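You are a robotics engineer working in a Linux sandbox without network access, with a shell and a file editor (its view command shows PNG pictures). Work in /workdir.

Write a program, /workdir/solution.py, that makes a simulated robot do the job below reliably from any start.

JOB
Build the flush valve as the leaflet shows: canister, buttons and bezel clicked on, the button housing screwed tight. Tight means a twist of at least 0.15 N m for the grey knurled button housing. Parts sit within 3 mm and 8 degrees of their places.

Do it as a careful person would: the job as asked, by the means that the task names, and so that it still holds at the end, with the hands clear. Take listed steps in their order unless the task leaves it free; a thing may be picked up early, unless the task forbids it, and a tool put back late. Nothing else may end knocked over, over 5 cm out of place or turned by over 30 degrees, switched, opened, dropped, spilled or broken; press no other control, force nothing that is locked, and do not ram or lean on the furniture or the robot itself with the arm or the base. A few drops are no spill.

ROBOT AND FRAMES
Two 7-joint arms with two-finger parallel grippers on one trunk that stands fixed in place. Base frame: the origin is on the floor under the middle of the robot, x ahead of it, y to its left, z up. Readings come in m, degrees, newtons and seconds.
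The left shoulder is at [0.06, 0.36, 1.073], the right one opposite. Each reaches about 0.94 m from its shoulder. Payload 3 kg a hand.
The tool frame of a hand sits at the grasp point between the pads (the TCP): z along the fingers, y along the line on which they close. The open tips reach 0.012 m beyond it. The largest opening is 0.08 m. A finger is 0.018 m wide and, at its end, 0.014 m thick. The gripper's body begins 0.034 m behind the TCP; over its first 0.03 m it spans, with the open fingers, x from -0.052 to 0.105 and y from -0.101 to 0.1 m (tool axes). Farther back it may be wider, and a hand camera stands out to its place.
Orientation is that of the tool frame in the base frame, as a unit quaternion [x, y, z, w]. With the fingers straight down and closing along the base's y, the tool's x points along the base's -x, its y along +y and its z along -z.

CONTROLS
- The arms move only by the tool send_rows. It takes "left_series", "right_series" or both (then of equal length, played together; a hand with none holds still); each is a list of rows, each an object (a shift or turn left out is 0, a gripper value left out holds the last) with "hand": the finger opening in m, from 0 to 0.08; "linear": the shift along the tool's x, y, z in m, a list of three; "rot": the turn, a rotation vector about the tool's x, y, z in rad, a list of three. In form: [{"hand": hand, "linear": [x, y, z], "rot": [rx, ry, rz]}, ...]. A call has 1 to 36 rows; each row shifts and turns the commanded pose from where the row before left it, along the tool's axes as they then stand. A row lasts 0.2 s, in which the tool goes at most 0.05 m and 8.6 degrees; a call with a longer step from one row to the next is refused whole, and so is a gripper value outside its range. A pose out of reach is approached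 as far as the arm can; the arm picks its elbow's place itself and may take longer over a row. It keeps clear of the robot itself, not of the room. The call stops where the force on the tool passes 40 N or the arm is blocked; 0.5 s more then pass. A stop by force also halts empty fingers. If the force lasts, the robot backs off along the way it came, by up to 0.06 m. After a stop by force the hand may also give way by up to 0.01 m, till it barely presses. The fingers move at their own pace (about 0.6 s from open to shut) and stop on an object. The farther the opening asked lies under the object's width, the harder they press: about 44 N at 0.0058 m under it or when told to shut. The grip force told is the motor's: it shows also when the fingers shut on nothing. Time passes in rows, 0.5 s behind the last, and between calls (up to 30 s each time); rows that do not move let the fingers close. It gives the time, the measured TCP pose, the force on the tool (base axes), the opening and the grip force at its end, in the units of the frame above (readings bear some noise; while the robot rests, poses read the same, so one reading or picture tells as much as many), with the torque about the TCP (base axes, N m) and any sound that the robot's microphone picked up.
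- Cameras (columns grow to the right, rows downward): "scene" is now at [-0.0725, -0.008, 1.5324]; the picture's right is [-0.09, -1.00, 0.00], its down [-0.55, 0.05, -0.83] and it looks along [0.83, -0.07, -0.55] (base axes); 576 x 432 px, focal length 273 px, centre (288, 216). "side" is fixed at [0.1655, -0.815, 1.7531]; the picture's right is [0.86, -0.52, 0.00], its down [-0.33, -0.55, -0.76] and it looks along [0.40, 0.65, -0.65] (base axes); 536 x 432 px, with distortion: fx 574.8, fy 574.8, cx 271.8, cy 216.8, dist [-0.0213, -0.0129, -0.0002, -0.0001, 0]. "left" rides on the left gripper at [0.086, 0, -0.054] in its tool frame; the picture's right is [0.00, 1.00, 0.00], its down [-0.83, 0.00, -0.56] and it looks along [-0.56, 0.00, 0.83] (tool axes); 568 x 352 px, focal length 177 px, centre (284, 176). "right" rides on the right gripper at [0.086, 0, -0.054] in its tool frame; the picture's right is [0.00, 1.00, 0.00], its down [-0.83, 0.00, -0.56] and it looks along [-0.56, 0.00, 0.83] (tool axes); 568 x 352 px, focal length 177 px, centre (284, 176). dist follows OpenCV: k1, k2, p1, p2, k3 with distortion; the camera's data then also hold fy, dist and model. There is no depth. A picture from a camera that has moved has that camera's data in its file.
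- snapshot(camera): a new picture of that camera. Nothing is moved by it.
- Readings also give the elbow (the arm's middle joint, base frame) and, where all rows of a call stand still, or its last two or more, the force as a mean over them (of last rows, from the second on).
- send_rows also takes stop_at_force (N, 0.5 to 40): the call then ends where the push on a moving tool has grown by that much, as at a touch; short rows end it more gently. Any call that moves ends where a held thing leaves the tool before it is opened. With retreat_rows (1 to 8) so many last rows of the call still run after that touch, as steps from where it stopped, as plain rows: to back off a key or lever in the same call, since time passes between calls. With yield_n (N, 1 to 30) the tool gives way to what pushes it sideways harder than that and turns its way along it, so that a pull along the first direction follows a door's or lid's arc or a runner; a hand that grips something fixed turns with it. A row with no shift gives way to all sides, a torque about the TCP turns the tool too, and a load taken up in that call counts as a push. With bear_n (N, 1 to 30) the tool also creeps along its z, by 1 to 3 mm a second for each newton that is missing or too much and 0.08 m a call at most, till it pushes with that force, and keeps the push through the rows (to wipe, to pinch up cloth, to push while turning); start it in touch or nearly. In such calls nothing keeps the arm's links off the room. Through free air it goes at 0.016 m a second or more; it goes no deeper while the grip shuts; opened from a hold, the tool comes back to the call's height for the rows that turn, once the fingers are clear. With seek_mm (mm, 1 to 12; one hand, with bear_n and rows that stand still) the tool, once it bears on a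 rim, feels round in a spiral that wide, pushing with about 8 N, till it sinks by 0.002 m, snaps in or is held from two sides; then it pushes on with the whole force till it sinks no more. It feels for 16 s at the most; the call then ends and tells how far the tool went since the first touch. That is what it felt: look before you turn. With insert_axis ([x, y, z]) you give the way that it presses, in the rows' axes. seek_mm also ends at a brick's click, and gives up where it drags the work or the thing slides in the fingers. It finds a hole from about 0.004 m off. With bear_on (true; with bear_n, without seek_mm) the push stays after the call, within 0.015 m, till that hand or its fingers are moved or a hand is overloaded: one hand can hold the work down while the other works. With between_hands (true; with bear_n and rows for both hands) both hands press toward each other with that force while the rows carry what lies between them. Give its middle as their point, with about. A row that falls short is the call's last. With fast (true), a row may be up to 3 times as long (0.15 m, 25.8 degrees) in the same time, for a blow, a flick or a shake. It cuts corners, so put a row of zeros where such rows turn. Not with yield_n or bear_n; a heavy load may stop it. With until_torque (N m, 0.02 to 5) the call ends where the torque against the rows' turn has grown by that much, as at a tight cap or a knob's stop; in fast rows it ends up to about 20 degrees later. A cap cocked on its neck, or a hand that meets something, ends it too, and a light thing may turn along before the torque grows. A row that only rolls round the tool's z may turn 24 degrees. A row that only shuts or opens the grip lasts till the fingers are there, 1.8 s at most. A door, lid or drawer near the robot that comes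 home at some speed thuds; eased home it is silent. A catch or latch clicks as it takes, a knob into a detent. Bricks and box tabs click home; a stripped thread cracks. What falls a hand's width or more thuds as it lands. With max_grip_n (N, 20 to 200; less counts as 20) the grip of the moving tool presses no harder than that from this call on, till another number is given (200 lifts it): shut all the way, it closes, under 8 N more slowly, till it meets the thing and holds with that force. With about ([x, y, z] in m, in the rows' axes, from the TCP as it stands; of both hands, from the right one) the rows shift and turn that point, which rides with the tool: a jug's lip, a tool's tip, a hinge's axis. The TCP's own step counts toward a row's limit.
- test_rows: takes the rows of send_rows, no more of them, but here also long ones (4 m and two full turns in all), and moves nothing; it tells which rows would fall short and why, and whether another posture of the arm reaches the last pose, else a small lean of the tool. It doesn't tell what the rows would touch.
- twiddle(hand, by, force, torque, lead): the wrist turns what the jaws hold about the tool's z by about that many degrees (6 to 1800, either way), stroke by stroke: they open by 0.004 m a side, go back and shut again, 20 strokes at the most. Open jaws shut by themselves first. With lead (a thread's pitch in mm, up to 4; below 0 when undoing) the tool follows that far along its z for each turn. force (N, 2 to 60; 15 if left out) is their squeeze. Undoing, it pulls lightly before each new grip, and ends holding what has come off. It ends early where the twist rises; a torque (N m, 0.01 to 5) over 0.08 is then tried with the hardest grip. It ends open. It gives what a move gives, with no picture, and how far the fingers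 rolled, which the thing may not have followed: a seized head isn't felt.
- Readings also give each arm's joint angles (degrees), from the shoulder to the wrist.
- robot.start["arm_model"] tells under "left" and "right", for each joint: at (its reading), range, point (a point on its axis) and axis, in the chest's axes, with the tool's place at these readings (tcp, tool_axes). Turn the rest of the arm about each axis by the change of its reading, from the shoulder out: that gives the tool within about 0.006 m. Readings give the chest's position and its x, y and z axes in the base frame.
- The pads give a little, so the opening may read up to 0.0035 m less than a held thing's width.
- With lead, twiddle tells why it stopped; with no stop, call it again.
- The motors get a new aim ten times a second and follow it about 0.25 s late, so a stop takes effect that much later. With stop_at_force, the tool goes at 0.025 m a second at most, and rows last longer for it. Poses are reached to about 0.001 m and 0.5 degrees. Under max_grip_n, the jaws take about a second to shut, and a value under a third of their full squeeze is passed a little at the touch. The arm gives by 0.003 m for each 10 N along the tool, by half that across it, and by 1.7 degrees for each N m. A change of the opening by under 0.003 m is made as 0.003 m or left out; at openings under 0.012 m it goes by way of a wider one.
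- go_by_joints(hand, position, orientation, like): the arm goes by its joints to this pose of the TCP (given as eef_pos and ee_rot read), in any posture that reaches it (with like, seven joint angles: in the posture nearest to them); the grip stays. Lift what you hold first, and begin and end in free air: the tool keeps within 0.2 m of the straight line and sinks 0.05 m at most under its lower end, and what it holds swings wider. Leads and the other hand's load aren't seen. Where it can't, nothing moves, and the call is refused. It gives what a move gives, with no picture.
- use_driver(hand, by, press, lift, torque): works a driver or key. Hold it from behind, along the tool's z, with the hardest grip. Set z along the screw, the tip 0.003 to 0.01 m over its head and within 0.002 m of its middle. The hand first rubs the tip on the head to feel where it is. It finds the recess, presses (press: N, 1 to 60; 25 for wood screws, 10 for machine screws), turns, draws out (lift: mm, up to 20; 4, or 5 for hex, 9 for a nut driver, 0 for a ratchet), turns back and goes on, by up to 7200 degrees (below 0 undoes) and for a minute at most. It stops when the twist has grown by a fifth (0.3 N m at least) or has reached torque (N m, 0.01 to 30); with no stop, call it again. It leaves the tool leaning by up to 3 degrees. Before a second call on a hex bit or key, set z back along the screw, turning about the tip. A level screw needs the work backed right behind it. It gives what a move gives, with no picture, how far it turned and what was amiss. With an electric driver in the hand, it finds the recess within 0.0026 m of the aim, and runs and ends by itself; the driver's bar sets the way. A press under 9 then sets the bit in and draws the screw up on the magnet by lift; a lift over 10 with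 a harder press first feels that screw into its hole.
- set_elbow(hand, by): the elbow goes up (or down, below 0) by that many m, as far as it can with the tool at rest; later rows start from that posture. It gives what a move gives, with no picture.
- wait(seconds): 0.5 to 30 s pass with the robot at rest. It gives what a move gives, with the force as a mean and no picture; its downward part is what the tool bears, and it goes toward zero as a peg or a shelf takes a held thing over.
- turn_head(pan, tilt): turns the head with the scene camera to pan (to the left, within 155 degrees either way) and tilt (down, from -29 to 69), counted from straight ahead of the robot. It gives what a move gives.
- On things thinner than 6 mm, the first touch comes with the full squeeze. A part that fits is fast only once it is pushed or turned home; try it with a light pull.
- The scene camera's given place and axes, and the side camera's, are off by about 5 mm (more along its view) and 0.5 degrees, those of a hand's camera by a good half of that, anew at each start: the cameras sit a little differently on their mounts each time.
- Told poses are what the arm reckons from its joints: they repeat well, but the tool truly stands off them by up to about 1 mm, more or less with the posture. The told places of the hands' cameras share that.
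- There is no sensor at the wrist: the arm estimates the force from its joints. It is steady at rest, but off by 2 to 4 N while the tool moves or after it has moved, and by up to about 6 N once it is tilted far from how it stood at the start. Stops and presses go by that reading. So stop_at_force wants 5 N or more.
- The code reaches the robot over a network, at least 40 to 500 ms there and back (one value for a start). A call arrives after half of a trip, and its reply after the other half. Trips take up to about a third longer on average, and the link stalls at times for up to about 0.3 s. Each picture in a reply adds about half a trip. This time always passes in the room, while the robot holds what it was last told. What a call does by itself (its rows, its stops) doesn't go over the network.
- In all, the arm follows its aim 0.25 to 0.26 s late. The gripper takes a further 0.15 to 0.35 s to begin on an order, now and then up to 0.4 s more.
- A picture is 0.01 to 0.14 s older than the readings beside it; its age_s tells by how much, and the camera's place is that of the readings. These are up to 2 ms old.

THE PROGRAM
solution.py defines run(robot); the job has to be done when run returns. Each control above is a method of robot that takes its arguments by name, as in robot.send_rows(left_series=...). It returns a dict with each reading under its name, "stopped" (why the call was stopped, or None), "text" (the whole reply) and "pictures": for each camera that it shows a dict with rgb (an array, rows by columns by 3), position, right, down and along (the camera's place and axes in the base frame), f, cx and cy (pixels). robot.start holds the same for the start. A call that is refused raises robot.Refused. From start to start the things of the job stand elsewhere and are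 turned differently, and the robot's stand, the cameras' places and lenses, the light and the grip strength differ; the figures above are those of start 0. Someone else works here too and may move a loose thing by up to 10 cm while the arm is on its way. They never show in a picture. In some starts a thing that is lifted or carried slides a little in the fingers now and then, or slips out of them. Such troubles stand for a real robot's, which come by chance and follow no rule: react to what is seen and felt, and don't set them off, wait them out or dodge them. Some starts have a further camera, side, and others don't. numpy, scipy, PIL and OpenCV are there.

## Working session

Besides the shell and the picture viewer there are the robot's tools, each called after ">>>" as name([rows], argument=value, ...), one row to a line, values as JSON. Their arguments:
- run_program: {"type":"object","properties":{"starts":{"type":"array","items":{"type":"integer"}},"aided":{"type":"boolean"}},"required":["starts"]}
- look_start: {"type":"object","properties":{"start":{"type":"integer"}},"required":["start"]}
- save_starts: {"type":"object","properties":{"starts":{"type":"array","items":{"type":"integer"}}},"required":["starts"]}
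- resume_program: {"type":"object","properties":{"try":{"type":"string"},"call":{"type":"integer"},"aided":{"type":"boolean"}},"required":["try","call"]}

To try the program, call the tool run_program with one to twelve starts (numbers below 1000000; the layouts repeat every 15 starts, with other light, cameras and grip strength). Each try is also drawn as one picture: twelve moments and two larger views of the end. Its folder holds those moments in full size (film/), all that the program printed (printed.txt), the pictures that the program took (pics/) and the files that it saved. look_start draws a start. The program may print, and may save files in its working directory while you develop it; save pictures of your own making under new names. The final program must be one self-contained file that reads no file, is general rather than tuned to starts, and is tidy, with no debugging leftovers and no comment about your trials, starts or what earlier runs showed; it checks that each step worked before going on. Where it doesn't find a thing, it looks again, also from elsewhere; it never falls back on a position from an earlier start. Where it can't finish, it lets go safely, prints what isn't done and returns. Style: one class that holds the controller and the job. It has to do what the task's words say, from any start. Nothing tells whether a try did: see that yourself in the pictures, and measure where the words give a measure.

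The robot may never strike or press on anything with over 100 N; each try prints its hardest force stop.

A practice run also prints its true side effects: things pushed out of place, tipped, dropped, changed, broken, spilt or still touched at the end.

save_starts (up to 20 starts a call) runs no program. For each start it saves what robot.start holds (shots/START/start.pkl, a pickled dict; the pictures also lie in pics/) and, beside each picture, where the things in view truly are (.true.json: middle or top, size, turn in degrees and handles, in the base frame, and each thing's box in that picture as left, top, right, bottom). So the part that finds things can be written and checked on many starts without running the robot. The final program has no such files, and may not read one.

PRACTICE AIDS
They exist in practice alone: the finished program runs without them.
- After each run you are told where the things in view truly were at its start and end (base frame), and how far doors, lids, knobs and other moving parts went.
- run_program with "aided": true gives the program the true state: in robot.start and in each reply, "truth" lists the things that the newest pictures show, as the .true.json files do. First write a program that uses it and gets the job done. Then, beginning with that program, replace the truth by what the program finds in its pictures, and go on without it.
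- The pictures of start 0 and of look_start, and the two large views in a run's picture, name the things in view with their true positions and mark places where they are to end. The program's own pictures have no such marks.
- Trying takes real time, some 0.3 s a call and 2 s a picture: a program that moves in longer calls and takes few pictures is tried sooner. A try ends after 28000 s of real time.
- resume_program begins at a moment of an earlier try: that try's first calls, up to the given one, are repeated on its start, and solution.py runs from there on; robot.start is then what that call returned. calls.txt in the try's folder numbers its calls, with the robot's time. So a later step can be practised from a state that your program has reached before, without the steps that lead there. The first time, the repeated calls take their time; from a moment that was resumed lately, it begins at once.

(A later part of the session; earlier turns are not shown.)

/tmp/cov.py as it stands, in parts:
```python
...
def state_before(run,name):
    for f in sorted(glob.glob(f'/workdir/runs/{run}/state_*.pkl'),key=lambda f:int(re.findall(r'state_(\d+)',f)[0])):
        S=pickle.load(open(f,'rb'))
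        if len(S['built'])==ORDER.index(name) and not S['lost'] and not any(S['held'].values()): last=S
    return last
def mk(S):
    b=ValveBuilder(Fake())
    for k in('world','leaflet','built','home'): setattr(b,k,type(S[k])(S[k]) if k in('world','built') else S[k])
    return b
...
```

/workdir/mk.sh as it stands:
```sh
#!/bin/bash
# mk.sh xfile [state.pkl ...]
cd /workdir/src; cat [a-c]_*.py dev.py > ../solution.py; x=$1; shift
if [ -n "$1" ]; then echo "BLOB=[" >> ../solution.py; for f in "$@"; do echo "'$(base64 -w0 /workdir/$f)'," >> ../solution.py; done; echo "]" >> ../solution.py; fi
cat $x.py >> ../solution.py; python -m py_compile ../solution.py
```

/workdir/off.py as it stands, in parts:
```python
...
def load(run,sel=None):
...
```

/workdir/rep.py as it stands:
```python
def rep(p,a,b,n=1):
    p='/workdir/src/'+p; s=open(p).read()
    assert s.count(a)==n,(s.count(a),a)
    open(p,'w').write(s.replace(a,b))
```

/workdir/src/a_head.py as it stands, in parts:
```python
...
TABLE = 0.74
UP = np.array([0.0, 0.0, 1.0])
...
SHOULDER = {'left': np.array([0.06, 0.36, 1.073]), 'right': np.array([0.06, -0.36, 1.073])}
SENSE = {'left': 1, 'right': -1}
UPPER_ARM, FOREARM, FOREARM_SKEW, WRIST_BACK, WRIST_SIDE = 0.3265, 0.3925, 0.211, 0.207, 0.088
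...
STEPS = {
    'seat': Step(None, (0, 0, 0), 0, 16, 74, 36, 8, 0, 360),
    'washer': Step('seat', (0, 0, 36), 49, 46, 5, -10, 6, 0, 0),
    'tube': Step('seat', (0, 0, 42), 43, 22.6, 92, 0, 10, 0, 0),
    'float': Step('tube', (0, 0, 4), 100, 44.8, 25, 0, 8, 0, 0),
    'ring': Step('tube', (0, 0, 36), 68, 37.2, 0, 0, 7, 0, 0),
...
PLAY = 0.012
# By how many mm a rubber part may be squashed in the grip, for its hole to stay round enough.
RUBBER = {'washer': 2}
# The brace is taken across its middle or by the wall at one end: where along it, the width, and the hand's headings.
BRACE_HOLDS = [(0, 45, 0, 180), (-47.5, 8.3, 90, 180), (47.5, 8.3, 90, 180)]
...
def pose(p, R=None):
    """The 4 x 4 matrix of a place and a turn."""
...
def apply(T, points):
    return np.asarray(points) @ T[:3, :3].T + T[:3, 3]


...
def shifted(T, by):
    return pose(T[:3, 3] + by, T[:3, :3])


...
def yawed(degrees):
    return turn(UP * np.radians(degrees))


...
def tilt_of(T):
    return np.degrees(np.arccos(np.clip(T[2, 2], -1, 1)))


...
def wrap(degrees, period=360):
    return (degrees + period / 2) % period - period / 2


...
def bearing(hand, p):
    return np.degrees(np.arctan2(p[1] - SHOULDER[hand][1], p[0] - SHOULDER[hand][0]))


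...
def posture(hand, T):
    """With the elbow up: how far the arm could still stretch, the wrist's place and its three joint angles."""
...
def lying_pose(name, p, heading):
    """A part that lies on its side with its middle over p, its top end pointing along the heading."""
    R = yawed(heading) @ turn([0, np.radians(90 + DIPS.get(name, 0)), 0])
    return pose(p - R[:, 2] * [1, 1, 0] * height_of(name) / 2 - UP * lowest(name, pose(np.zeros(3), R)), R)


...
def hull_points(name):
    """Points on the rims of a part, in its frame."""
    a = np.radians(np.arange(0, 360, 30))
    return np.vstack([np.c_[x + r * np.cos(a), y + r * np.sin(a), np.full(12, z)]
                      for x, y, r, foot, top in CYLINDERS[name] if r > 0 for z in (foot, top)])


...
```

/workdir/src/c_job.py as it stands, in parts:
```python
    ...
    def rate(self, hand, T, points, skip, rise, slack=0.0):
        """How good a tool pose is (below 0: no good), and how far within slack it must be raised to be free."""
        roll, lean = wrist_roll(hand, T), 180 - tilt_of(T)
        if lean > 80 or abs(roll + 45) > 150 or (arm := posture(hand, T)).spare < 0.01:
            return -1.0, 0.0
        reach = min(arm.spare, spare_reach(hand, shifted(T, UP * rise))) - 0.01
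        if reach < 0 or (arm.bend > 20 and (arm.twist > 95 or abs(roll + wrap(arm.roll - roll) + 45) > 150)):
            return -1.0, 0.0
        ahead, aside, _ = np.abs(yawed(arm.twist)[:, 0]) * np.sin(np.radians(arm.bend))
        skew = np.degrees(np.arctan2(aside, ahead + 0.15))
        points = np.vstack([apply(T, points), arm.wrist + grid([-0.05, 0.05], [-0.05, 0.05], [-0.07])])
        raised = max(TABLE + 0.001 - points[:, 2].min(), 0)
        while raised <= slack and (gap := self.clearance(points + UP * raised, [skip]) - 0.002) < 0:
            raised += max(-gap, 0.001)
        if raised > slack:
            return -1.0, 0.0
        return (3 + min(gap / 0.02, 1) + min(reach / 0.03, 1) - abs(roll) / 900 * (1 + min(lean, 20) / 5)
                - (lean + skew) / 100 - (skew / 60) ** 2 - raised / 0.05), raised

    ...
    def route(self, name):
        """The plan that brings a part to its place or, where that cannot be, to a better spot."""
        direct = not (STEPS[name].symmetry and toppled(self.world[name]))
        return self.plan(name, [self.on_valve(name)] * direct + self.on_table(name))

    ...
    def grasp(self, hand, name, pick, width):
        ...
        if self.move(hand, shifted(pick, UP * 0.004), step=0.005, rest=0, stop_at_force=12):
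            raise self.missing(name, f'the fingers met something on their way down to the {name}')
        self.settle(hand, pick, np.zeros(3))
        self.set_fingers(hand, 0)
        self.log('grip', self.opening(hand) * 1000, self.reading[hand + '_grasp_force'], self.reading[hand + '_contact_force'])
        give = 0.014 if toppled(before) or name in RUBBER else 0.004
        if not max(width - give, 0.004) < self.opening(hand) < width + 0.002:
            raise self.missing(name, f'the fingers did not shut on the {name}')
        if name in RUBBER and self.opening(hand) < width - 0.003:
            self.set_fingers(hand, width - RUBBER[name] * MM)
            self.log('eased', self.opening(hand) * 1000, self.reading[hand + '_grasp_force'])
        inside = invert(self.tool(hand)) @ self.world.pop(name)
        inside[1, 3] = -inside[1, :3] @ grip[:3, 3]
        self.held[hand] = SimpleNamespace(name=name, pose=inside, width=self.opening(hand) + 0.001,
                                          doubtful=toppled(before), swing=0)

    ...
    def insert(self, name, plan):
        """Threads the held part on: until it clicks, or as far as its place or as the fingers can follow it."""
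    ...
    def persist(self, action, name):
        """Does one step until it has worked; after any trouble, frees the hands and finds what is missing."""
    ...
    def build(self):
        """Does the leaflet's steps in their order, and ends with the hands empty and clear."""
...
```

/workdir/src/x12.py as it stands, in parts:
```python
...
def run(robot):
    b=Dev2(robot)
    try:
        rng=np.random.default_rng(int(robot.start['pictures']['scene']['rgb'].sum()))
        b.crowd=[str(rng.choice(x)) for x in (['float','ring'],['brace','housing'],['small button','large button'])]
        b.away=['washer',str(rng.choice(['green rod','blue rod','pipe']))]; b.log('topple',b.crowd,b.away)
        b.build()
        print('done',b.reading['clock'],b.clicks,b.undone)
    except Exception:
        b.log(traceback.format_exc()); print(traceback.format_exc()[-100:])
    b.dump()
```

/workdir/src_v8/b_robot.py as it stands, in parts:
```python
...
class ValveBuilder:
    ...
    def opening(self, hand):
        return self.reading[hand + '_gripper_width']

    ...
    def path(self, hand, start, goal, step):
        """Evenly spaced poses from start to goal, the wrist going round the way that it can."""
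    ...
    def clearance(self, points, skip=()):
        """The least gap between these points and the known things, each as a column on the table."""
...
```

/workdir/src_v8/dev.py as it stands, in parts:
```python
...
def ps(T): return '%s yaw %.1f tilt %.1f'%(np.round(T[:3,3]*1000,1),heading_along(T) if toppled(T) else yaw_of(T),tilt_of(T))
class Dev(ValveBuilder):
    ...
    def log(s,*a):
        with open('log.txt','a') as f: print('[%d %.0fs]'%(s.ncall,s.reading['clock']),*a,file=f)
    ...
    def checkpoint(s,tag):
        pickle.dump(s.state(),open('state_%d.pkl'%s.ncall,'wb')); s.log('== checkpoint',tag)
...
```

```bash
cd /workdir && cat > /tmp/j3.py <<'EOF'
import sys; sys.path.insert(0,'/workdir')
from off import *
def posture2(hand, T):
    fingers = T[:3, 2]
    flange = T[:3, 3] - WRIST_BACK * fingers
    forearm, across = flange - SHOULDER[hand], yawed(bearing(hand, flange))[:, 1]
    for _ in range(3):
        side = forearm - (forearm @ fingers) * fingers
        side /= np.copysign(np.linalg.norm(side) + 1e-9, np.cross(side, fingers) @ across)
        wrist = flange - WRIST_SIDE * side
        span = np.linalg.norm(wrist - SHOULDER[hand])
        bend = np.arccos(min((FOREARM ** 2 + span ** 2 - UPPER_ARM ** 2) / (2 * FOREARM * span), 1))
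        dip = np.arcsin((SHOULDER[hand] - wrist)[2] / span) + bend + FOREARM_SKEW
        out, across, _ = yawed(bearing(hand, wrist)).T
        forearm = np.cos(dip) * out - np.sin(dip) * UP
    hinge = np.cross(side, fingers)
    angles = np.degrees([np.arctan2(np.cross(across, hinge) @ forearm, across @ hinge), np.arctan2(forearm @ side, forearm @ fingers),
                         SENSE[hand] * np.arctan2(np.cross(T[:3, 1], hinge) @ fingers, T[:3, 1] @ hinge)])
    return SimpleNamespace(spare=UPPER_ARM + FOREARM - span, wrist=wrist, twist=abs(angles[0]), bend=angles[1], roll=wrap(angles[2] + 45) - 45)
if __name__=='__main__':
  for d in sorted(glob.glob('/workdir/runs/0[2-5]*/trace.pkl')):
    try: tr=pickle.load(open(d,'rb'))['trace']
    except Exception: continue
    last=-99
    for n,c,kw,text,_ in tr:
        if c!='send_rows': continue
        hand='left' if 'left_series' in kw else 'right'
        g=lambda k:np.array(eval(re.findall(hand+'_'+k+r': (\[.*?\])',text)[0]))
        T=pose(g('eef_pos'),Rotation.from_quat(g('ee_rot')).as_matrix())
        if 180-tilt_of(T)>44 and n>last+25 and T[2,3]>0.8:
            last=n; A=posture(hand,T); B=posture2(hand,T); J=g('joint angles')
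            print(d[14:27],n,hand[0],np.round(g('eef_pos')*1000),'lean %.0f j3 %.0f j5 %.0f j6 %.0f j7 %.0f'%(180-tilt_of(T),J[2],J[4],J[5],J[6]),'| old %.0f %.0f %.0f | new %.0f %.0f %.0f roll %.0f'%(A.twist,A.bend,A.spare*1000,B.twist,B.bend,B.spare*1000,B.roll))
EOF
python /tmp/j3.py
```

```text
020_start132/ 105 l [734.  69. 901.] lean 68 j3 -69 j5 164 j6 36 j7 -100 | old 176 25 145 | new 3 -47 180 roll 2
020_start132/ 131 l [704.  23. 871.] lean 66 j3 -67 j5 164 j6 37 j7 -102 | old 175 25 144 | new 4 -47 178 roll 1
020_start132/ 201 l [924. 194. 890.] lean 45 j3 -59 j5 88 j6 28 j7 -33 | old 6 8 41 | new 6 8 41 roll 8
020_start133/ 314 l [642. 238. 846.] lean 63 j3 29 j5 -62 j6 108 j7 -30 | old 44 96 81 | new 44 96 81 roll -38
020_start134/ 126 l [828. 117. 892.] lean 51 j3 50 j5 -3 j6 6 j7 -23 | old 73 28 91 | new 63 25 98 roll -51
020_start134/ 375 l [586. 250. 838.] lean 66 j3 50 j5 -12 j6 112 j7 -63 | old 22 115 50 | new 22 115 50 roll -87
020_start140/ 121 l [748. 169. 824.] lean 65 j3 -41 j5 -57 j6 37 j7 69 | old 86 60 119 | new 75 57 134 roll 54
020_start140/ 164 l [700. -14. 933.] lean 69 j3 -59 j5 163 j6 30 j7 -120 | old 177 23 141 | new 2 -45 181 roll 1
020_start140/ 190 l [725.  28. 848.] lean 68 j3 -34 j5 163 j6 35 j7 -142 | old 163 29 133 | new 14 -48 149 roll 6
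020_start140/ 216 l [712. -22. 937.] lean 74 j3 -83 j5 164 j6 25 j7 -69 | old 158 30 141 | new 19 -48 154 roll -8
020_start140/ 255 l [703. -17. 933.] lean 73 j3 -82 j5 164 j6 29 j7 -70 | old 162 29 148 | new 15 -49 168 roll -6
022_start142/ 160 l [928. 215. 889.] lean 45 j3 6 j5 -5 j6 7 j7 -2 | old 5 7 40 | new 5 7 40 roll -7
022_start142/ 186 l [752.  -8. 918.] lean 46 j3 -9 j5 -6 j6 -8 j7 13 | old 3 9 141 | new 41 -9 124 roll -33
022_start147/ 142 l [924. 195. 890.] lean 45 j3 0 j5 -14 j6 8 j7 15 | old 7 8 40 | new 7 8 40 roll 9
022_start147/ 168 l [712.  20. 918.] lean 46 j3 3 j5 -20 j6 -14 j7 12 | old 10 14 188 | new 22 -14 183 roll 16
022_start147/ 206 r [722. -47. 932.] lean 62 j3 59 j5 38 j6 22 j7 -107 | old 84 51 136 | new 80 51 143 roll -115
030_start151/ 68 l [944. 178. 881.] lean 50 j3 18 j5 1 j6 8 j7 -24 | old 24 12 19 | new 24 10 19 roll -31
030_start152/ 160 l [894. 131. 890.] lean 45 j3 13 j5 -9 j6 4 j7 -6 | old 6 7 55 | new 6 4 55 roll -11
030_start152/ 186 l [706.  17. 878.] lean 46 j3 -10 j5 -4 j6 -17 j7 12 | old 14 17 184 | new 17 -17 182 roll -10
030_start155/ 160 l [922. 119. 890.] lean 45 j3 2 j5 -15 j6 11 j7 14 | old 8 11 25 | new 8 11 25 roll 10
033_start170/ 190 l [942. 209. 886.] lean 45 j3 8 j5 -10 j6 12 j7 1 | old 6 12 24 | new 6 12 24 roll -8
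033_start170/ 216 l [741.  -1. 878.] lean 44 j3 -3 j5 -12 j6 -11 j7 13 | old 0 11 146 | new 3 -11 146 roll -2
033_start172/ 86 l [878. 117. 878.] lean 45 j3 -7 j5 -17 j6 3 j7 26 | old 1 6 63 | new 1 2 63 roll 7
033_start172/ 162 l [927. 214. 888.] lean 45 j3 6 j5 -5 j6 7 j7 -2 | old 6 7 40 | new 6 7 40 roll -8
050_start181/ 70 l [941. 175. 883.] lean 50 j3 19 j5 -0 j6 7 j7 -24 | old 23 11 21 | new 23 9 21 roll -30
050_start182/ 148 l [895. 131. 889.] lean 45 j3 16 j5 -18 j6 5 j7 0 | old 7 7 55 | new 7 4 55 roll -11
050_start185/ 166 l [922. 119. 891.] lean 45 j3 4 j5 -18 j6 12 j7 16 | old 8 11 26 | new 8 11 26 roll 10
050_start187/ 96 l [879. 116. 882.] lean 45 j3 -7 j5 -16 j6 3 j7 25 | old 1 6 63 | new 1 2 63 roll 6
050_start187/ 187 l [908. 126. 889.] lean 45 j3 -2 j5 -7 j6 7 j7 10 | old 6 7 41 | new 6 7 41 roll 8
050_start187/ 213 l [753.  -9. 879.] lean 46 j3 6 j5 -11 j6 -11 j7 2 | old 6 12 133 | new 31 -11 124 roll 24
051_start196/ 69 l [942. 178. 881.] lean 50 j3 18 j5 1 j6 8 j7 -25 | old 23 11 21 | new 23 10 21 roll -30
053_start197/ 152 l [894. 132. 891.] lean 45 j3 15 j5 -16 j6 5 j7 -1 | old 8 7 55 | new 8 5 55 roll -13
053_start200/ 159 l [921. 119. 890.] lean 45 j3 2 j5 -15 j6 11 j7 14 | old 8 11 26 | new 8 11 26 roll 9
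053_start200/ 185 l [731.  19. 918.] lean 46 j3 -11 j5 -20 j6 -12 j7 25 | old 5 13 172 | new 18 -13 168 roll -13
053_start202/ 86 l [877. 117. 882.] lean 45 j3 -6 j5 -19 j6 2 j7 27 | old 2 6 65 | new 2 1 65 roll 4
053_start202/ 181 l [928. 217. 888.] lean 45 j3 11 j5 -20 j6 8 j7 8 | old 5 7 40 | new 5 7 40 roll -7
057_start222/ 542 l [924. 194. 890.] lean 45 j3 6 j5 -27 j6 9 j7 24 | old 7 7 41 | new 7 7 41 roll 9
057_start222/ 764 r [629. -23. 860.] lean 65 j3 66 j5 -1 j6 44 j7 -102 | old 71 73 129 | new 71 73 129 roll -136
057_start223/ 280 l [715.  86. 977.] lean 59 j3 39 j5 22 j6 -33 j7 -37 | old 163 6 139 | new 5 -31 227 roll 3
057_start223/ 318 l [671.   2. 977.] lean 59 j3 -8 j5 3 j6 -31 j7 -3 | old 155 7 144 | new 8 -31 228 roll -11
057_start223/ 367 l [673.   7. 990.] lean 59 j3 34 j5 22 j6 -31 j7 -34 | old 169 4 137 | new 3 -29 231 roll 1
057_start223/ 393 l [762. 166. 829.] lean 59 j3 67 j5 -13 j6 72 j7 -102 | old 56 85 30 | new 56 85 30 roll -127
```

```bash
cd /workdir && python - <<'EOF'
from rep import rep
rep('c_job.py',"if reach < 0 or (arm.bend > 20 and (arm.twist > 95 or abs(roll + wrap(arm.roll - roll) + 45) > 150)):","if reach < 0 or arm.twist > 95 or (arm.bend > 20 and abs(roll + wrap(arm.roll - roll) + 45) > 150):")
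EOF
cat > /tmp/cov4.py <<'EOF'
import sys; sys.path.insert(0,'/tmp')
from cov import *
from j3 import posture2
rng=np.random.default_rng(int(sys.argv[1])); runs=sorted(os.path.basename(d) for d in glob.glob('/workdir/runs/053_*'))
for name,lying in [('canister',1),('tube',1),('pipe',1),('canister',0)]:
    for k in range(6):
        S=state_before(runs[(k+6*int(sys.argv[1]))%len(runs)],name); b=mk(S); p0=b.world[name][:3,3]*[1,1,0]+UP*TABLE
        while lying:
            p=p0+(b.world['seat'][:3,3]-p0)*rng.uniform(0,.5)+rng.normal(0,.03,3)*[1,1,0]; T=lying_pose(name,p,rng.uniform(0,360))
            pts=apply(T,hull_points(name)); pts=np.vstack([pts,(pts+pts[::-1])/2])
            if b.clearance(pts*[1,1,0]+UP*(TABLE+.003),[name])>0.001: b.world[name]=T; break
        T=b.world[name]; P=b.route(name)
        print(name,ps(T),P and '%s final %s pitch %.0f %.0f j6 %.0f %.0f'%(P.hand,P.final,180-tilt_of(P.pick),180-tilt_of(P.place),posture2(P.hand,P.pick).bend,posture2(P.hand,shifted(P.place,UP*P.drop)).bend),flush=True)
EOF
(python /tmp/cov4.py 0 > /tmp/c0.txt 2>&1 & python /tmp/cov4.py 1 > /tmp/c1.txt 2>&1; wait); cat /tmp/c0.txt /tmp/c1.txt
```

```text
canister [770.8 265.9 768.9] yaw -67.2 tilt 90.0 left final True pitch 18 75 j6 56 77
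canister [818.8 190.4 768.9] yaw -23.4 tilt 90.0 left final False pitch 5 5 j6 48 45
canister [836.7  96.1 768.8] yaw -97.3 tilt 90.0 left final False pitch 21 21 j6 28 49
canister [903.8 287.2 768.8] yaw -138.5 tilt 90.0 left final True pitch 41 50 j6 47 -21
canister [904.  153.1 768.8] yaw -125.8 tilt 90.0 left final True pitch 25 75 j6 31 79
canister [877.5 177.2 768.8] yaw -170.9 tilt 90.0 left final True pitch 41 50 j6 -13 -23
tube [884.7 126.5 763.6] yaw 141.0 tilt 96.8 left final True pitch 30 67 j6 23 68
tube [797.9 155.7 763.6] yaw -60.2 tilt 96.8 left final False pitch 0 0 j6 57 33
tube [768.2  74.7 763.6] yaw 121.0 tilt 96.8 left final True pitch 27 72 j6 8 89
tube [791.4  85.7 763.6] yaw 18.7 tilt 96.8 left final False pitch 10 10 j6 47 44
tube [812.  171.2 763.6] yaw 107.5 tilt 96.8 left final True pitch 22 77 j6 54 82
tube [829.4 110.1 763.6] yaw 38.0 tilt 96.8 left final False pitch 18 18 j6 37 68
pipe [ 760.4 -251.7  755. ] yaw 111.2 tilt 90.0 right final True pitch 40 50 j6 56 68
pipe [ 753.6 -222.4  755.1] yaw 22.6 tilt 90.0 right final True pitch 15 75 j6 69 82
pipe [ 725.3 -178.5  755. ] yaw 26.5 tilt 90.0 right final True pitch 10 80 j6 70 72
pipe [ 912.1 -353.3  755. ] yaw 58.9 tilt 90.0 None
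pipe [ 758.  -173.5  755. ] yaw 171.4 tilt 90.0 right final True pitch 27 65 j6 -7 53
pipe [ 691.4 -240.3  755. ] yaw 14.5 tilt 90.0 right final True pitch 14 80 j6 65 83
canister [819. 286. 740.] yaw -0.0 tilt 0.0 left final True pitch 10 10 j6 40 45
canister [931.7 240.  740. ] yaw 0.0 tilt 0.0 left final True pitch 40 40 j6 13 -9
canister [911.7 174.1 740. ] yaw 0.0 tilt 0.0 left final True pitch 45 45 j6 6 -16
canister [822.5 274.  740. ] yaw -0.0 tilt 0.0 left final True pitch 5 5 j6 49 50
canister [932.4 163.4 740. ] yaw -0.0 tilt 0.0 left final True pitch 45 45 j6 9 -14
canister [871.8 252.4 740. ] yaw 0.0 tilt 0.0 left final True pitch 20 20 j6 33 27
canister [920.1  82.  768.8] yaw 112.3 tilt 90.0 left final True pitch 36 60 j6 21 71
canister [746.4 232.6 768.8] yaw 9.9 tilt 90.0 left final True pitch 10 80 j6 63 90
canister [815.5  97.5 768.8] yaw 109.2 tilt 90.0 left final True pitch 15 75 j6 39 84
canister [799.3 151.3 768.8] yaw 94.4 tilt 90.0 left final True pitch 40 50 j6 55 -21
canister [720.1 194.4 768.8] yaw -10.8 tilt 90.0 left final True pitch 10 80 j6 63 92
canister [924.7 194.  768.8] yaw -139.3 tilt 90.0 left final True pitch 41 50 j6 34 -22
tube [768.1  69.4 763.6] yaw -57.6 tilt 96.8 left final False pitch 22 22 j6 42 71
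tube [789.7 139.5 763.6] yaw -64.9 tilt 96.8 left final False pitch 5 5 j6 49 39
tube [792.6  15.3 763.6] yaw 68.9 tilt 96.8 left final True pitch 32 72 j6 37 82
tube [872.2 164.7 763.6] yaw 169.9 tilt 96.8 left final False pitch 21 21 j6 53 37
tube [771.  243.  763.6] yaw -59.2 tilt 96.8 left final True pitch 22 77 j6 68 80
tube [954.4 123.4 763.6] yaw -147.8 tilt 96.8 None
pipe [ 711.7 -234.4  755. ] yaw -98.9 tilt 90.0 right final True pitch 45 45 j6 53 -14
pipe [ 822.9 -305.7  755. ] yaw 113.1 tilt 90.0 right final True pitch 14 80 j6 29 93
pipe [ 801.8 -158.8  755. ] yaw 6.1 tilt 90.0 right final False pitch 5 5 j6 47 53
pipe [ 775.3 -237.4  755. ] yaw -157.7 tilt 90.0 right final True pitch 14 80 j6 24 88
pipe [ 803.6 -130.6  755. ] yaw -139.8 tilt 90.0 right final True pitch 27 65 j6 1 81
pipe [ 749.9 -210.8  755. ] yaw -73.2 tilt 90.0 right final True pitch 15 75 j6 54 89
canister [916.4 169.2 740. ] yaw 0.0 tilt 0.0 left final True pitch 45 45 j6 4 -10
canister [843.2 284.2 740. ] yaw -0.0 tilt 0.0 left final True pitch 5 5 j6 53 50
canister [813.3 276.3 740. ] yaw 0.0 tilt 0.0 left final True pitch 5 5 j6 48 51
canister [815.1 279.  740. ] yaw 0.0 tilt 0.0 left final True pitch 0 0 j6 57 59
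canister [816.3 296.8 740. ] yaw -0.0 tilt 0.0 left final True pitch 0 0 j6 57 56
canister [855.7 263.4 740. ] yaw 0.0 tilt 0.0 left final True pitch 10 10 j6 47 42
```

```bash
cd /workdir && ./mk.sh x10
```

```text
(no output)
```

>>> run_program(starts=[222,224], aided=true)

```text
start 222: the program ran to its end; ended at 195 s after 83 calls; force stops 0; side effects: none; picture: runs/058_start222/film.png
truly, at the start (base frame, m): valve seat middle [0.702, 0.007, 0.782], turned -123.0 degrees; red seal washer middle [0.813, -0.242, 0.761], turned -71.0 degrees; black piston tube middle [0.835, 0.076, 0.792], turned -89.0 degrees; yellow float middle [0.722, 0.171, 0.756], turned -104.0 degrees; steel weight ring middle [0.623, 0.134, 0.745], turned -68.0 degrees; white overflow pipe middle [0.857, -0.374, 0.81], turned -71.0 degrees; orange pipe brace middle [0.797, 0.3, 0.745], turned -97.0 degrees; blue push rod middle [0.83, -0.294, 0.763], turned -71.0 degrees; green push rod middle [0.843, -0.332, 0.763], turned -71.0 degrees; blue valve canister middle [0.931, 0.239, 0.796], turned -93.0 degrees; grey knurled button housing middle [0.586, 0.283, 0.76], turned -105.0 degrees; large flush button middle [0.837, -0.116, 0.749], turned -105.0 degrees; small flush button middle [0.657, -0.216, 0.749], turned -99.0 degrees; chrome button bezel middle [0.588, -0.24, 0.756], turned -127.0 degrees
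truly, at the end (base frame, m): valve seat middle [0.702, 0.007, 0.782], turned -123.0 degrees; red seal washer middle [0.711, 0.02, 0.779], turned -39.0 degrees; black piston tube middle [0.835, 0.076, 0.792], turned -89.0 degrees; yellow float middle [0.722, 0.171, 0.756], turned -104.0 degrees; steel weight ring middle [0.623, 0.134, 0.745], turned -68.0 degrees; white overflow pipe middle [0.857, -0.374, 0.81], turned -72.0 degrees; orange pipe brace middle [0.797, 0.3, 0.745], turned -97.0 degrees; blue push rod middle [0.83, -0.294, 0.763], turned -72.0 degrees; green push rod middle [0.843, -0.332, 0.763], turned -72.0 degrees; blue valve canister middle [0.931, 0.239, 0.796], turned -93.0 degrees; grey knurled button housing middle [0.586, 0.283, 0.76], turned -105.0 degrees; large flush button middle [0.837, -0.116, 0.749], turned -105.0 degrees; small flush button middle [0.657, -0.216, 0.749], turned -99.0 degrees; chrome button bezel middle [0.588, -0.24, 0.756], turned -127.0 degrees; leaflet middle [1.031, -0.102, 0.873], turned -85.0 degrees; valve parts board middle [0.835, -0.308, 0.755], turned -72.0 degrees

start 224: the program ran to its end; ended at 214 s after 101 calls; force stops 0; side effects: none; picture: runs/058_start224/film.png
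truly, at the start (base frame, m): valve seat middle [0.74, -0.047, 0.782], turned -101.0 degrees; red seal washer middle [0.799, -0.198, 0.761], turned -75.0 degrees; black piston tube middle [0.887, 0.116, 0.792], turned -83.0 degrees; yellow float middle [0.787, 0.071, 0.756], turned -73.0 degrees; steel weight ring middle [0.676, 0.08, 0.745], turned -92.0 degrees; white overflow pipe middle [0.835, -0.333, 0.81], turned -75.0 degrees; orange pipe brace middle [0.743, 0.352, 0.745], turned -93.0 degrees; blue push rod middle [0.813, -0.251, 0.763], turned -75.0 degrees; green push rod middle [0.823, -0.29, 0.763], turned -75.0 degrees; blue valve canister middle [0.856, 0.264, 0.796], turned -72.0 degrees; grey knurled button housing middle [0.587, 0.25, 0.76], turned -106.0 degrees; large flush button middle [0.593, -0.117, 0.749], turned -105.0 degrees; small flush button middle [0.714, -0.264, 0.749], turned -58.0 degrees; chrome button bezel middle [0.639, -0.26, 0.756], turned -114.0 degrees; valve parts board middle [0.817, -0.266, 0.755], turned -75.0 degrees
truly, at the end (base frame, m): valve seat middle [0.711, -0.031, 0.782], turned -101.0 degrees; red seal washer middle [0.6, 0.139, 0.743], turned 1.0 degrees; black piston tube middle [0.887, 0.116, 0.792], turned -83.0 degrees; yellow float middle [0.787, 0.071, 0.756], turned -73.0 degrees; steel weight ring middle [0.676, 0.08, 0.745], turned -92.0 degrees; orange pipe brace middle [0.743, 0.352, 0.745], turned -93.0 degrees; blue valve canister middle [0.856, 0.264, 0.796], turned -72.0 degrees; grey knurled button housing middle [0.587, 0.25, 0.76], turned -106.0 degrees; large flush button middle [0.593, -0.117, 0.749], turned -105.0 degrees; chrome button bezel middle [0.639, -0.26, 0.756],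 turned -114.0 degrees
the washer does not sit in the fingers as it should
Traceback (most recent call last):
  File "solution.py", line 1749, in run
    try: b.put_on('washer'); break
         ~~~~~~~~^^^^^^^^^^
  File "solution.py", line 1496, in put_on
    self.insert(name, plan)
    ~~~~~~~~~~~^^^^^^^^^^^^
  File "solution.py", line 1326, in insert
    self.measure_held(hand, views)
    ~~~~~~~~~~~~~~~~~^^^^^^^^^^^^^
  File "solution.py", line 1231, in measure_held
    raise Trouble(f'the {held.name} does not sit in the fingers as it should')
<run_path>.Trouble: the washer does not sit in the fingers as it should

During handling of the above exception, another exception occurred:

Traceback (most recent call last):
  File "solution.py", line 1751, in run
    print(t); b.log('note',t); b.tr('washer'); b.snap('left'); b.snap('right'); b.free_hands(); b.find_again('washer',b.lost.pop('washer')); b.tr('washer')
                                                                                                                      ~~~~~~~~~~^^^^^^^^^^
KeyError: 'washer'
```

```bash
cd /workdir; for s in 222 224; do sed -n '/checkpoint away/,$p' runs/058_start$s/log.txt | grep -v settle | cut -c1-170 | head -30; done
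```

```text
[58 153s] == checkpoint away
[58 153s] truth washer [ 601. -100.  740.] yaw -26.0 tilt 0.0;
[58 153s] ===== washer right pitch 0 0 rolls -10 3 drop 3 
[64 162s]     fit ['washer']  3 d [ 0.78  0.47 -0.31] r [0. 0. 0.] share 0.82
[69 170s] grip 39.4 33.4 [0.8, -3.1, 3.0]
[70 171s] eased 45.0 5.3
[77 181s]     fit ['seat']  3 d [ 0.23 -0.93  0.24] r [-0.    0.    0.21] share 0.85
[77 181s]     fit ['seat']  3 d [ 0.23 -0.93  0.24] r [-0.    0.    0.21] share 0.85
[77 181s]     fit ['washer'] H 2 d [-0.43  0.14  0.39] r [ 0.04  0.48 -0.  ] share 0.87
[77 181s] held 0.87 [-0.43  0.14  0.39] swing 0.5
[79 186s] entry False [ 0.07 -0.29 41.92] 0.13 [0.2, -1.3, 3.5] 45.400000000000006
[80 191s] down  [0.97 0.31 2.52] 0.13 [1.5, -3.7, 3.2] 45.400000000000006
[83 194s]     fit ['washer']  1 d [-0.    0.24  0.36] r [-0.39  0.49  0.  ] share 0.84
[83 194s] truth washer [711.  20. 776.] yaw -39.0 tilt 0.0;
[75 174s] == checkpoint away
[75 174s] truth washer [600. 139. 740.] yaw 0.0 tilt 0.0;
[75 174s] ===== washer right pitch 0 0 rolls -30 1 drop 3 
[81 183s]     fit ['washer']  3 d [ 0.22 -0.24 -0.41] r [-0.  0.  0.] share 0.74
[86 190s] grip 39.199999999999996 28.1 [-0.3, 0.3, 0.1]
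[87 192s] eased 44.5 1.6
[94 201s]     fit ['seat']  3 d [0.38 0.22 1.08] r [-0.   0.   0.2] share 0.78
[94 201s]     fit ['seat']  3 d [0.38 0.22 1.08] r [-0.   0.   0.2] share 0.78
[94 201s]     fit ['washer'] H 2 d [-0.09 -0.35 -0.05] r [-0.   0.1  0. ] share 0.19
[94 201s] held 0.19 [-0.09 -0.35 -0.05] swing 0.1
[94 201s] note the washer does not sit in the fingers as it should
[94 201s] truth washer [600. 139. 740.] yaw 0.0 tilt 0.0;
[98 209s]   >> stopped in row 4 (right hand): the force on the tool changed by as muc 
```

```bash
cd /workdir && python - <<'EOF'
from rep import rep
rep('a_head.py','''# By how many mm a rubber part may be squashed in the grip, for its hole to stay round enough.
RUBBER = {'washer': 2}
''','''# How far under its width the fingers are set (mm) on a part that squashes, for its hole to stay round enough.
RUBBER = {'washer': 5}
''')
rep('c_job.py',"if name in RUBBER and self.opening(hand) < width - 0.003:","if name in RUBBER and self.opening(hand) < width - 0.004:")
rep('x12.py',"b.crowd=[str(rng.choice(x)) for x in (['float','ring'],['brace','housing'],['small button','large button'])]","b.crowd=[str(rng.choice(x)) for x in (['float','ring'],['housing'])]")
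rep('x12.py',"b.away=['washer',str(rng.choice(['green rod','blue rod','pipe']))]; b.log('topple',b.crowd,b.away)\n        b.build()","b.away=['washer']; b.log('topple',b.crowd,b.away)\n        b.persist(b.take_stock,'seat')\n        for name in list(STEPS)[1:9]: b.persist(b.put_on,name); b.checkpoint(name)")
EOF
./mk.sh x12
```

```text
(no output)
```

>>> run_program(starts=[222,224,226,227], aided=true)

```text
start 222: the program ran to its end; ended at 4041 s after 1922 calls; force stops 0; side effects: flushv weight on the floor; flushv can is still touched; picture: runs/059_start222/film.png
truly, at the start (base frame, m): valve seat middle [0.702, 0.007, 0.782], turned -123.0 degrees; red seal washer middle [0.813, -0.242, 0.761], turned -71.0 degrees; black piston tube middle [0.835, 0.076, 0.792], turned -89.0 degrees; yellow float middle [0.722, 0.171, 0.756], turned -104.0 degrees; steel weight ring middle [0.623, 0.134, 0.745], turned -68.0 degrees; white overflow pipe middle [0.857, -0.374, 0.81], turned -71.0 degrees; orange pipe brace middle [0.797, 0.3, 0.745], turned -97.0 degrees; blue push rod middle [0.83, -0.294, 0.763], turned -71.0 degrees; green push rod middle [0.843, -0.332, 0.763], turned -71.0 degrees; blue valve canister middle [0.931, 0.239, 0.796], turned -93.0 degrees; grey knurled button housing middle [0.586, 0.283, 0.76], turned -105.0 degrees; large flush button middle [0.837, -0.116, 0.749], turned -105.0 degrees; small flush button middle [0.657, -0.216, 0.749], turned -99.0 degrees; chrome button bezel middle [0.588, -0.24, 0.756], turned -127.0 degrees
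truly, at the end (base frame, m): valve seat middle [0.702, 0.011, 0.782], turned -119.0 degrees; red seal washer middle [0.709, 0.024, 0.779], turned -35.0 degrees; black piston tube middle [0.709, 0.024, 0.834], turned -99.0 degrees; yellow float middle [0.71, 0.024, 0.802], turned -127.0 degrees; steel weight ring middle [0.448, 0.163, 0.005], turned -65.0 degrees; white overflow pipe middle [0.857, -0.374, 0.81], turned -72.0 degrees; orange pipe brace middle [0.797, 0.3, 0.745], turned -97.0 degrees; blue push rod middle [0.83, -0.294, 0.763], turned -72.0 degrees; green push rod middle [0.843, -0.332, 0.763], turned -72.0 degrees; blue valve canister middle [0.687, 0.031, 0.955], turned -130.0 degrees; grey knurled button housing middle [0.586, 0.283, 0.76], turned -105.0 degrees; large flush button middle [0.837, -0.116, 0.749], turned -105.0 degrees; small flush button middle [0.657, -0.216, 0.749], turned -99.0 degrees; chrome button bezel middle [0.588, -0.24, 0.756], turned -127.0 degrees; leaflet middle [1.031, -0.102, 0.873], turned -85.0 degrees; valve parts board middle [0.835, -0.308, 0.755], turned -72.0 degrees
ring: the valve is not where it was
ring: the seat is not to be found
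ring: the seat is not to be found
ring: the seat is not to be found
canister: the canister does not go on
canister: the canister does not go on
canister: the canister does not go on
canister: the canister does not go on
canister: the canister does not go on
canister: the canister does not go on
canister: the canister does not go on
canister: the canister does not go on
persist
    raise Trouble(f'giving up on the {name}')
<run_path>.Trouble: giving up on the canister

start 224: the program ran to its end; ended at 503 s after 264 calls; force stops 0; side effects: flushv can is still touched; flushv pipe is still touched; picture: runs/059_start224/film.png
truly, at the start (base frame, m): valve seat middle [0.74, -0.047, 0.782], turned -101.0 degrees; red seal washer middle [0.799, -0.198, 0.761], turned -75.0 degrees; black piston tube middle [0.887, 0.116, 0.792], turned -83.0 degrees; yellow float middle [0.787, 0.071, 0.756], turned -73.0 degrees; steel weight ring middle [0.676, 0.08, 0.745], turned -92.0 degrees; white overflow pipe middle [0.835, -0.333, 0.81], turned -75.0 degrees; orange pipe brace middle [0.743, 0.352, 0.745], turned -93.0 degrees; blue push rod middle [0.813, -0.251, 0.763], turned -75.0 degrees; green push rod middle [0.823, -0.29, 0.763], turned -75.0 degrees; blue valve canister middle [0.856, 0.264, 0.796], turned -72.0 degrees; grey knurled button housing middle [0.587, 0.25, 0.76], turned -106.0 degrees; large flush button middle [0.593, -0.117, 0.749], turned -105.0 degrees; small flush button middle [0.714, -0.264, 0.749], turned -58.0 degrees; chrome button bezel middle [0.639, -0.26, 0.756], turned -114.0 degrees; valve parts board middle [0.817, -0.266, 0.755], turned -75.0 degrees
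truly, at the end (base frame, m): valve seat middle [0.534, 0.408, 0.9], turned -39.0 degrees; red seal washer middle [0.522, 0.418, 0.898], turned -34.0 degrees; black piston tube middle [0.533, 0.419, 0.952], turned -65.0 degrees; yellow float middle [0.527, 0.418, 0.921], turned 61.0 degrees; steel weight ring middle [0.531, 0.419, 0.942], turned -20.0 degrees; white overflow pipe middle [0.713, -0.056, 0.864], turned -39.0 degrees; orange pipe brace middle [0.743, 0.352, 0.745], turned -93.0 degrees; blue push rod middle [0.813, -0.251, 0.763], turned -75.0 degrees; green push rod middle [0.823, -0.29, 0.763], turned -75.0 degrees; blue valve canister middle [0.533, 0.418, 0.951], turned -59.0 degrees; grey knurled button housing middle [0.587, 0.25, 0.76], turned -106.0 degrees; large flush button middle [0.593, -0.117, 0.749], turned -105.0 degrees; small flush button middle [0.714, -0.264, 0.749], turned -58.0 degrees; chrome button bezel middle [0.639, -0.26, 0.756], turned -114.0 degrees; valve parts board middle [0.817, -0.266, 0.755], turned -75.0 degrees; leaflet middle [1.082, -0.118, 0.873], turned -98.0 degrees
washer: the seat has been moved
ring: the ring is not where it was
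in self.built}, (3, 3, 1, 0, 0, 4)
                           ~~~~~~~~~~^^^^^^
KeyError: 'canister'

start 226: the program ran to its end; ended at 470 s after 230 calls; force stops 0; side effects: flushv can is still touched; flushv pipe is still touched; picture: runs/059_start226/film.png
truly, at the start (base frame, m): valve seat middle [0.749, -0.016, 0.782], turned -57.0 degrees; red seal washer middle [0.801, -0.245, 0.761], turned -94.0 degrees; black piston tube middle [0.932, 0.15, 0.792], turned -123.0 degrees; yellow float middle [0.712, 0.119, 0.756], turned -93.0 degrees; steel weight ring middle [0.624, 0.054, 0.745], turned -52.0 degrees; white overflow pipe middle [0.792, -0.385, 0.81], turned -94.0 degrees; orange pipe brace middle [0.724, 0.266, 0.745], turned -121.0 degrees; blue push rod middle [0.798, -0.3, 0.763], turned -94.0 degrees; green push rod middle [0.795, -0.34, 0.763], turned -94.0 degrees; blue valve canister middle [0.827, 0.283, 0.796], turned -67.0 degrees; grey knurled button housing middle [0.581, 0.314, 0.76], turned -75.0 degrees; large flush button middle [0.834, -0.134, 0.749], turned -76.0 degrees; small flush button middle [0.673, -0.238, 0.749], turned -90.0 degrees; chrome button bezel middle [0.586, -0.119, 0.756], turned -84.0 degrees; valve parts board middle [0.797, -0.315, 0.755], turned -94.0 degrees; leaflet middle [0.987, -0.127, 0.873], turned -90.0 degrees
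truly, at the end (base frame, m): valve seat middle [0.553, 0.414, 0.901], turned -27.0 degrees; red seal washer middle [0.539, 0.42, 0.898], turned -91.0 degrees; black piston tube middle [0.542, 0.421, 0.953], turned -103.0 degrees; yellow float middle [0.541, 0.421, 0.921], turned -62.0 degrees; steel weight ring middle [0.542, 0.421, 0.942], turned -41.0 degrees; white overflow pipe middle [0.758, -0.026, 0.865], turned -9.0 degrees; orange pipe brace middle [0.724, 0.266, 0.745], turned -121.0 degrees; blue push rod middle [0.798, -0.3, 0.763], turned -94.0 degrees; green push rod middle [0.795, -0.34, 0.763], turned -94.0 degrees; blue valve canister middle [0.541, 0.42, 0.952], turned -55.0 degrees; grey knurled button housing middle [0.581, 0.314, 0.76], turned -75.0 degrees; large flush button middle [0.834, -0.134, 0.749], turned -76.0 degrees; small flush button middle [0.673, -0.238, 0.749], turned -90.0 degrees; chrome button bezel middle [0.586, -0.119, 0.756], turned -84.0 degrees; leaflet middle [0.987, -0.127, 0.873], turned -90.0 degrees; valve parts board middle [0.797, -0.315, 0.755], turned -94.0 degrees
ring: the ring is not where it was
in self.built}, (3, 3, 1, 0, 0, 4)
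                           ~~~~~~~~~~^^^^^^
KeyError: 'canister'

start 227: the program ran to its end; ended at 445 s after 226 calls; force stops 1, the hardest at 41 N; side effects: flushv can is still touched; flushv pipe is still touched; picture: runs/059_start227/film.png
truly, at the start (base frame, m): valve seat middle [0.709, 0.003, 0.782], turned -82.0 degrees; red seal washer middle [0.849, -0.187, 0.761], turned -89.0 degrees; black piston tube middle [0.823, 0.183, 0.792], turned -109.0 degrees; yellow float middle [0.595, 0.073, 0.756], turned -108.0 degrees; steel weight ring middle [0.653, 0.14, 0.745], turned -94.0 degrees; white overflow pipe middle [0.852, -0.327, 0.81], turned -89.0 degrees; orange pipe brace middle [0.747, 0.302, 0.745], turned -68.0 degrees; blue push rod middle [0.85, -0.242, 0.763], turned -89.0 degrees; green push rod middle [0.851, -0.282, 0.763], turned -89.0 degrees; blue valve canister middle [0.911, 0.174, 0.796], turned -87.0 degrees; grey knurled button housing middle [0.61, 0.32, 0.76], turned -66.0 degrees; large flush button middle [0.778, -0.101, 0.749], turned -61.0 degrees; small flush button middle [0.776, -0.205, 0.749], turned -83.0 degrees; chrome button bezel middle [0.611, -0.249, 0.756], turned -95.0 degrees; valve parts board middle [0.85, -0.257, 0.755], turned -89.0 degrees; leaflet middle [1.016, -0.092, 0.873], turned -84.0 degrees
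truly, at the end (base frame, m): valve seat middle [0.493, 0.405, 0.912], turned -40.0 degrees; red seal washer middle [0.482, 0.413, 0.917], turned -123.0 degrees; black piston tube middle [0.517, 0.417, 0.958], turned -87.0 degrees; yellow float middle [0.497, 0.415, 0.933], turned -80.0 degrees; steel weight ring middle [0.51, 0.416, 0.95], turned -69.0 degrees; white overflow pipe middle [0.694, -0.058, 0.865], turned -31.0 degrees; orange pipe brace middle [0.747, 0.302, 0.745], turned -68.0 degrees; blue push rod middle [0.85, -0.242, 0.763], turned -89.0 degrees; green push rod middle [0.851, -0.282, 0.763], turned -89.0 degrees; blue valve canister middle [0.515, 0.417, 0.958], turned -71.0 degrees; grey knurled button housing middle [0.61, 0.32, 0.76], turned -66.0 degrees; large flush button middle [0.778, -0.101, 0.749], turned -61.0 degrees; small flush button middle [0.776, -0.205, 0.749], turned -83.0 degrees; chrome button bezel middle [0.611, -0.249, 0.756], turned -95.0 degrees; valve parts board middle [0.85, -0.257, 0.755], turned -89.0 degrees; leaflet middle [1.016, -0.092, 0.873], turned -84.0 degrees
in self.built}, (3, 3, 1, 0, 0, 4)
                           ~~~~~~~~~~^^^^^^
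KeyError: 'canister'
```

```bash
cd /workdir; for s in 222 224 226 227; do echo "### $s"; sed -n '/away washer/,/checkpoint washer/p' runs/059_start$s/log.txt | grep "grip\|eased\|held\|entry\|down\|note" | cut -c1-120 | head -14;  grep "aside\|believed\|truth seat" runs/059_start$s/log.txt | cut -c1-120; sed -n '/===== pipe/,/checkpoint pipe/p' runs/059_start$s/log.txt | grep "entry\|down" | cut -c1-120;  done
```

```text
### 222
[52 140s] grip 45.699999999999996 34.0 [0.8, -2.5, 3.3]
[56 149s] note moved washer [ 0.  0. -9.] yaw 0
[70 172s] grip 39.4 33.6 [1.6, -3.3, 3.3]
[71 174s] eased 42.1 15.8
[78 184s] held 0.65 [-0.21 -0.11  0.45] swing 0.5
[80 190s] entry False [-0.01 -0.19 41.9 ] 0.18 [1.8, -2.2, 3.8] 45.3
[81 193s] down  [0.36 0.37 2.71] 0.15 [0.5, 0.0, 3.3] 45.3
[135 291s] ===== aside left tube [-25.4  -15.96   0.  ]
[152 331s] truth seat [698.3  20.6 740. ] yaw -115.0 tilt 0.0;
[152 331s] note believed [687.1   4.3 740. ] yaw -123.5 tilt 0.0
[481 1304s] truth seat [698.3  20.6 740. ] yaw -115.0 tilt 0.0;
### 224
[79 173s] grip 45.900000000000006 30.8 [-1.5, 1.0, 0.2]
[83 183s] note moved washer [ 0.  0. -9.] yaw 0
[96 201s] grip 40.9 26.3 [-1.2, 1.2, -0.8]
[97 203s] eased 42.6 15.0
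[104 211s] held 0.44 [-0.28 -0.08  0.16] swing 0.4
[108 220s] entry False [-0.52  0.02 42.38] 0.31 [-0.8, 0.8, 0.4] 45.900000000000006
[109 224s] down  [ 0.98 -0.08  2.78] 0.31 [-1.2, 0.2, 0.1] 45.900000000000006
[137 267s] ===== aside right tube [-28.13  10.41   0.  ]
[152 300s] truth seat [727.1  -0.5 740. ] yaw -75.0 tilt 0.0;
[152 300s] note believed [724.4  -3.  740.1] yaw -103.6 tilt 0.0
### 226
[53 135s] grip 44.5 34.6 [0.2, 1.5, 0.7]
[57 145s] note moved washer [ 0.  0. -7.] yaw 0
[68 159s] grip 39.1 34.3 [0.1, 1.9, 0.7]
[69 161s] eased 42.6 11.4
[76 171s] held 0.71 [-0.24  0.07  0.45] swing 0.4
[78 177s] entry False [ 0.35 -0.38 42.31] 0.29 [0.5, 2.8, 0.8] 44.8
[79 180s] down  [-0.35  0.32  3.21] 0.29 [0.1, 1.1, -1.6] 44.8
[130 269s] ===== aside right tube [-17.7   24.22   0.  ]
[146 308s] truth seat [724.2  19.1 740. ] yaw -54.0 tilt 0.0;
[146 308s] note believed [722.4  21.  740.1] yaw -56.5 tilt 0.0
### 227
[57 137s] grip 45.900000000000006 30.5 [-0.9, -0.2, 0.1]
[62 150s] note moved washer [ 0.  0. -7.] yaw 0
[74 170s] grip 39.4 30.2 [0.5, 1.4, 2.6]
[75 172s] eased 43.1 10.8
[82 181s] held 0.75 [-0.38 -0.1   0.17] swing 0.4
[85 187s] entry False [ 0.31 -0.01 42.13] 0.12 [0.1, 2.3, 2.1] 45.0
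[86 191s] down  [0.61 0.49 2.13] 0.12 [-1.2, 1.5, 1.9] 45.0
[116 232s] ===== aside left tube [-18.67 -23.48   0.  ]
[130 278s] truth seat [687.4  -1.5 740. ] yaw -64.0 tilt 0.0;
[130 278s] note believed [687.7  -5.9 740. ] yaw -82.1 tilt 0.0
```

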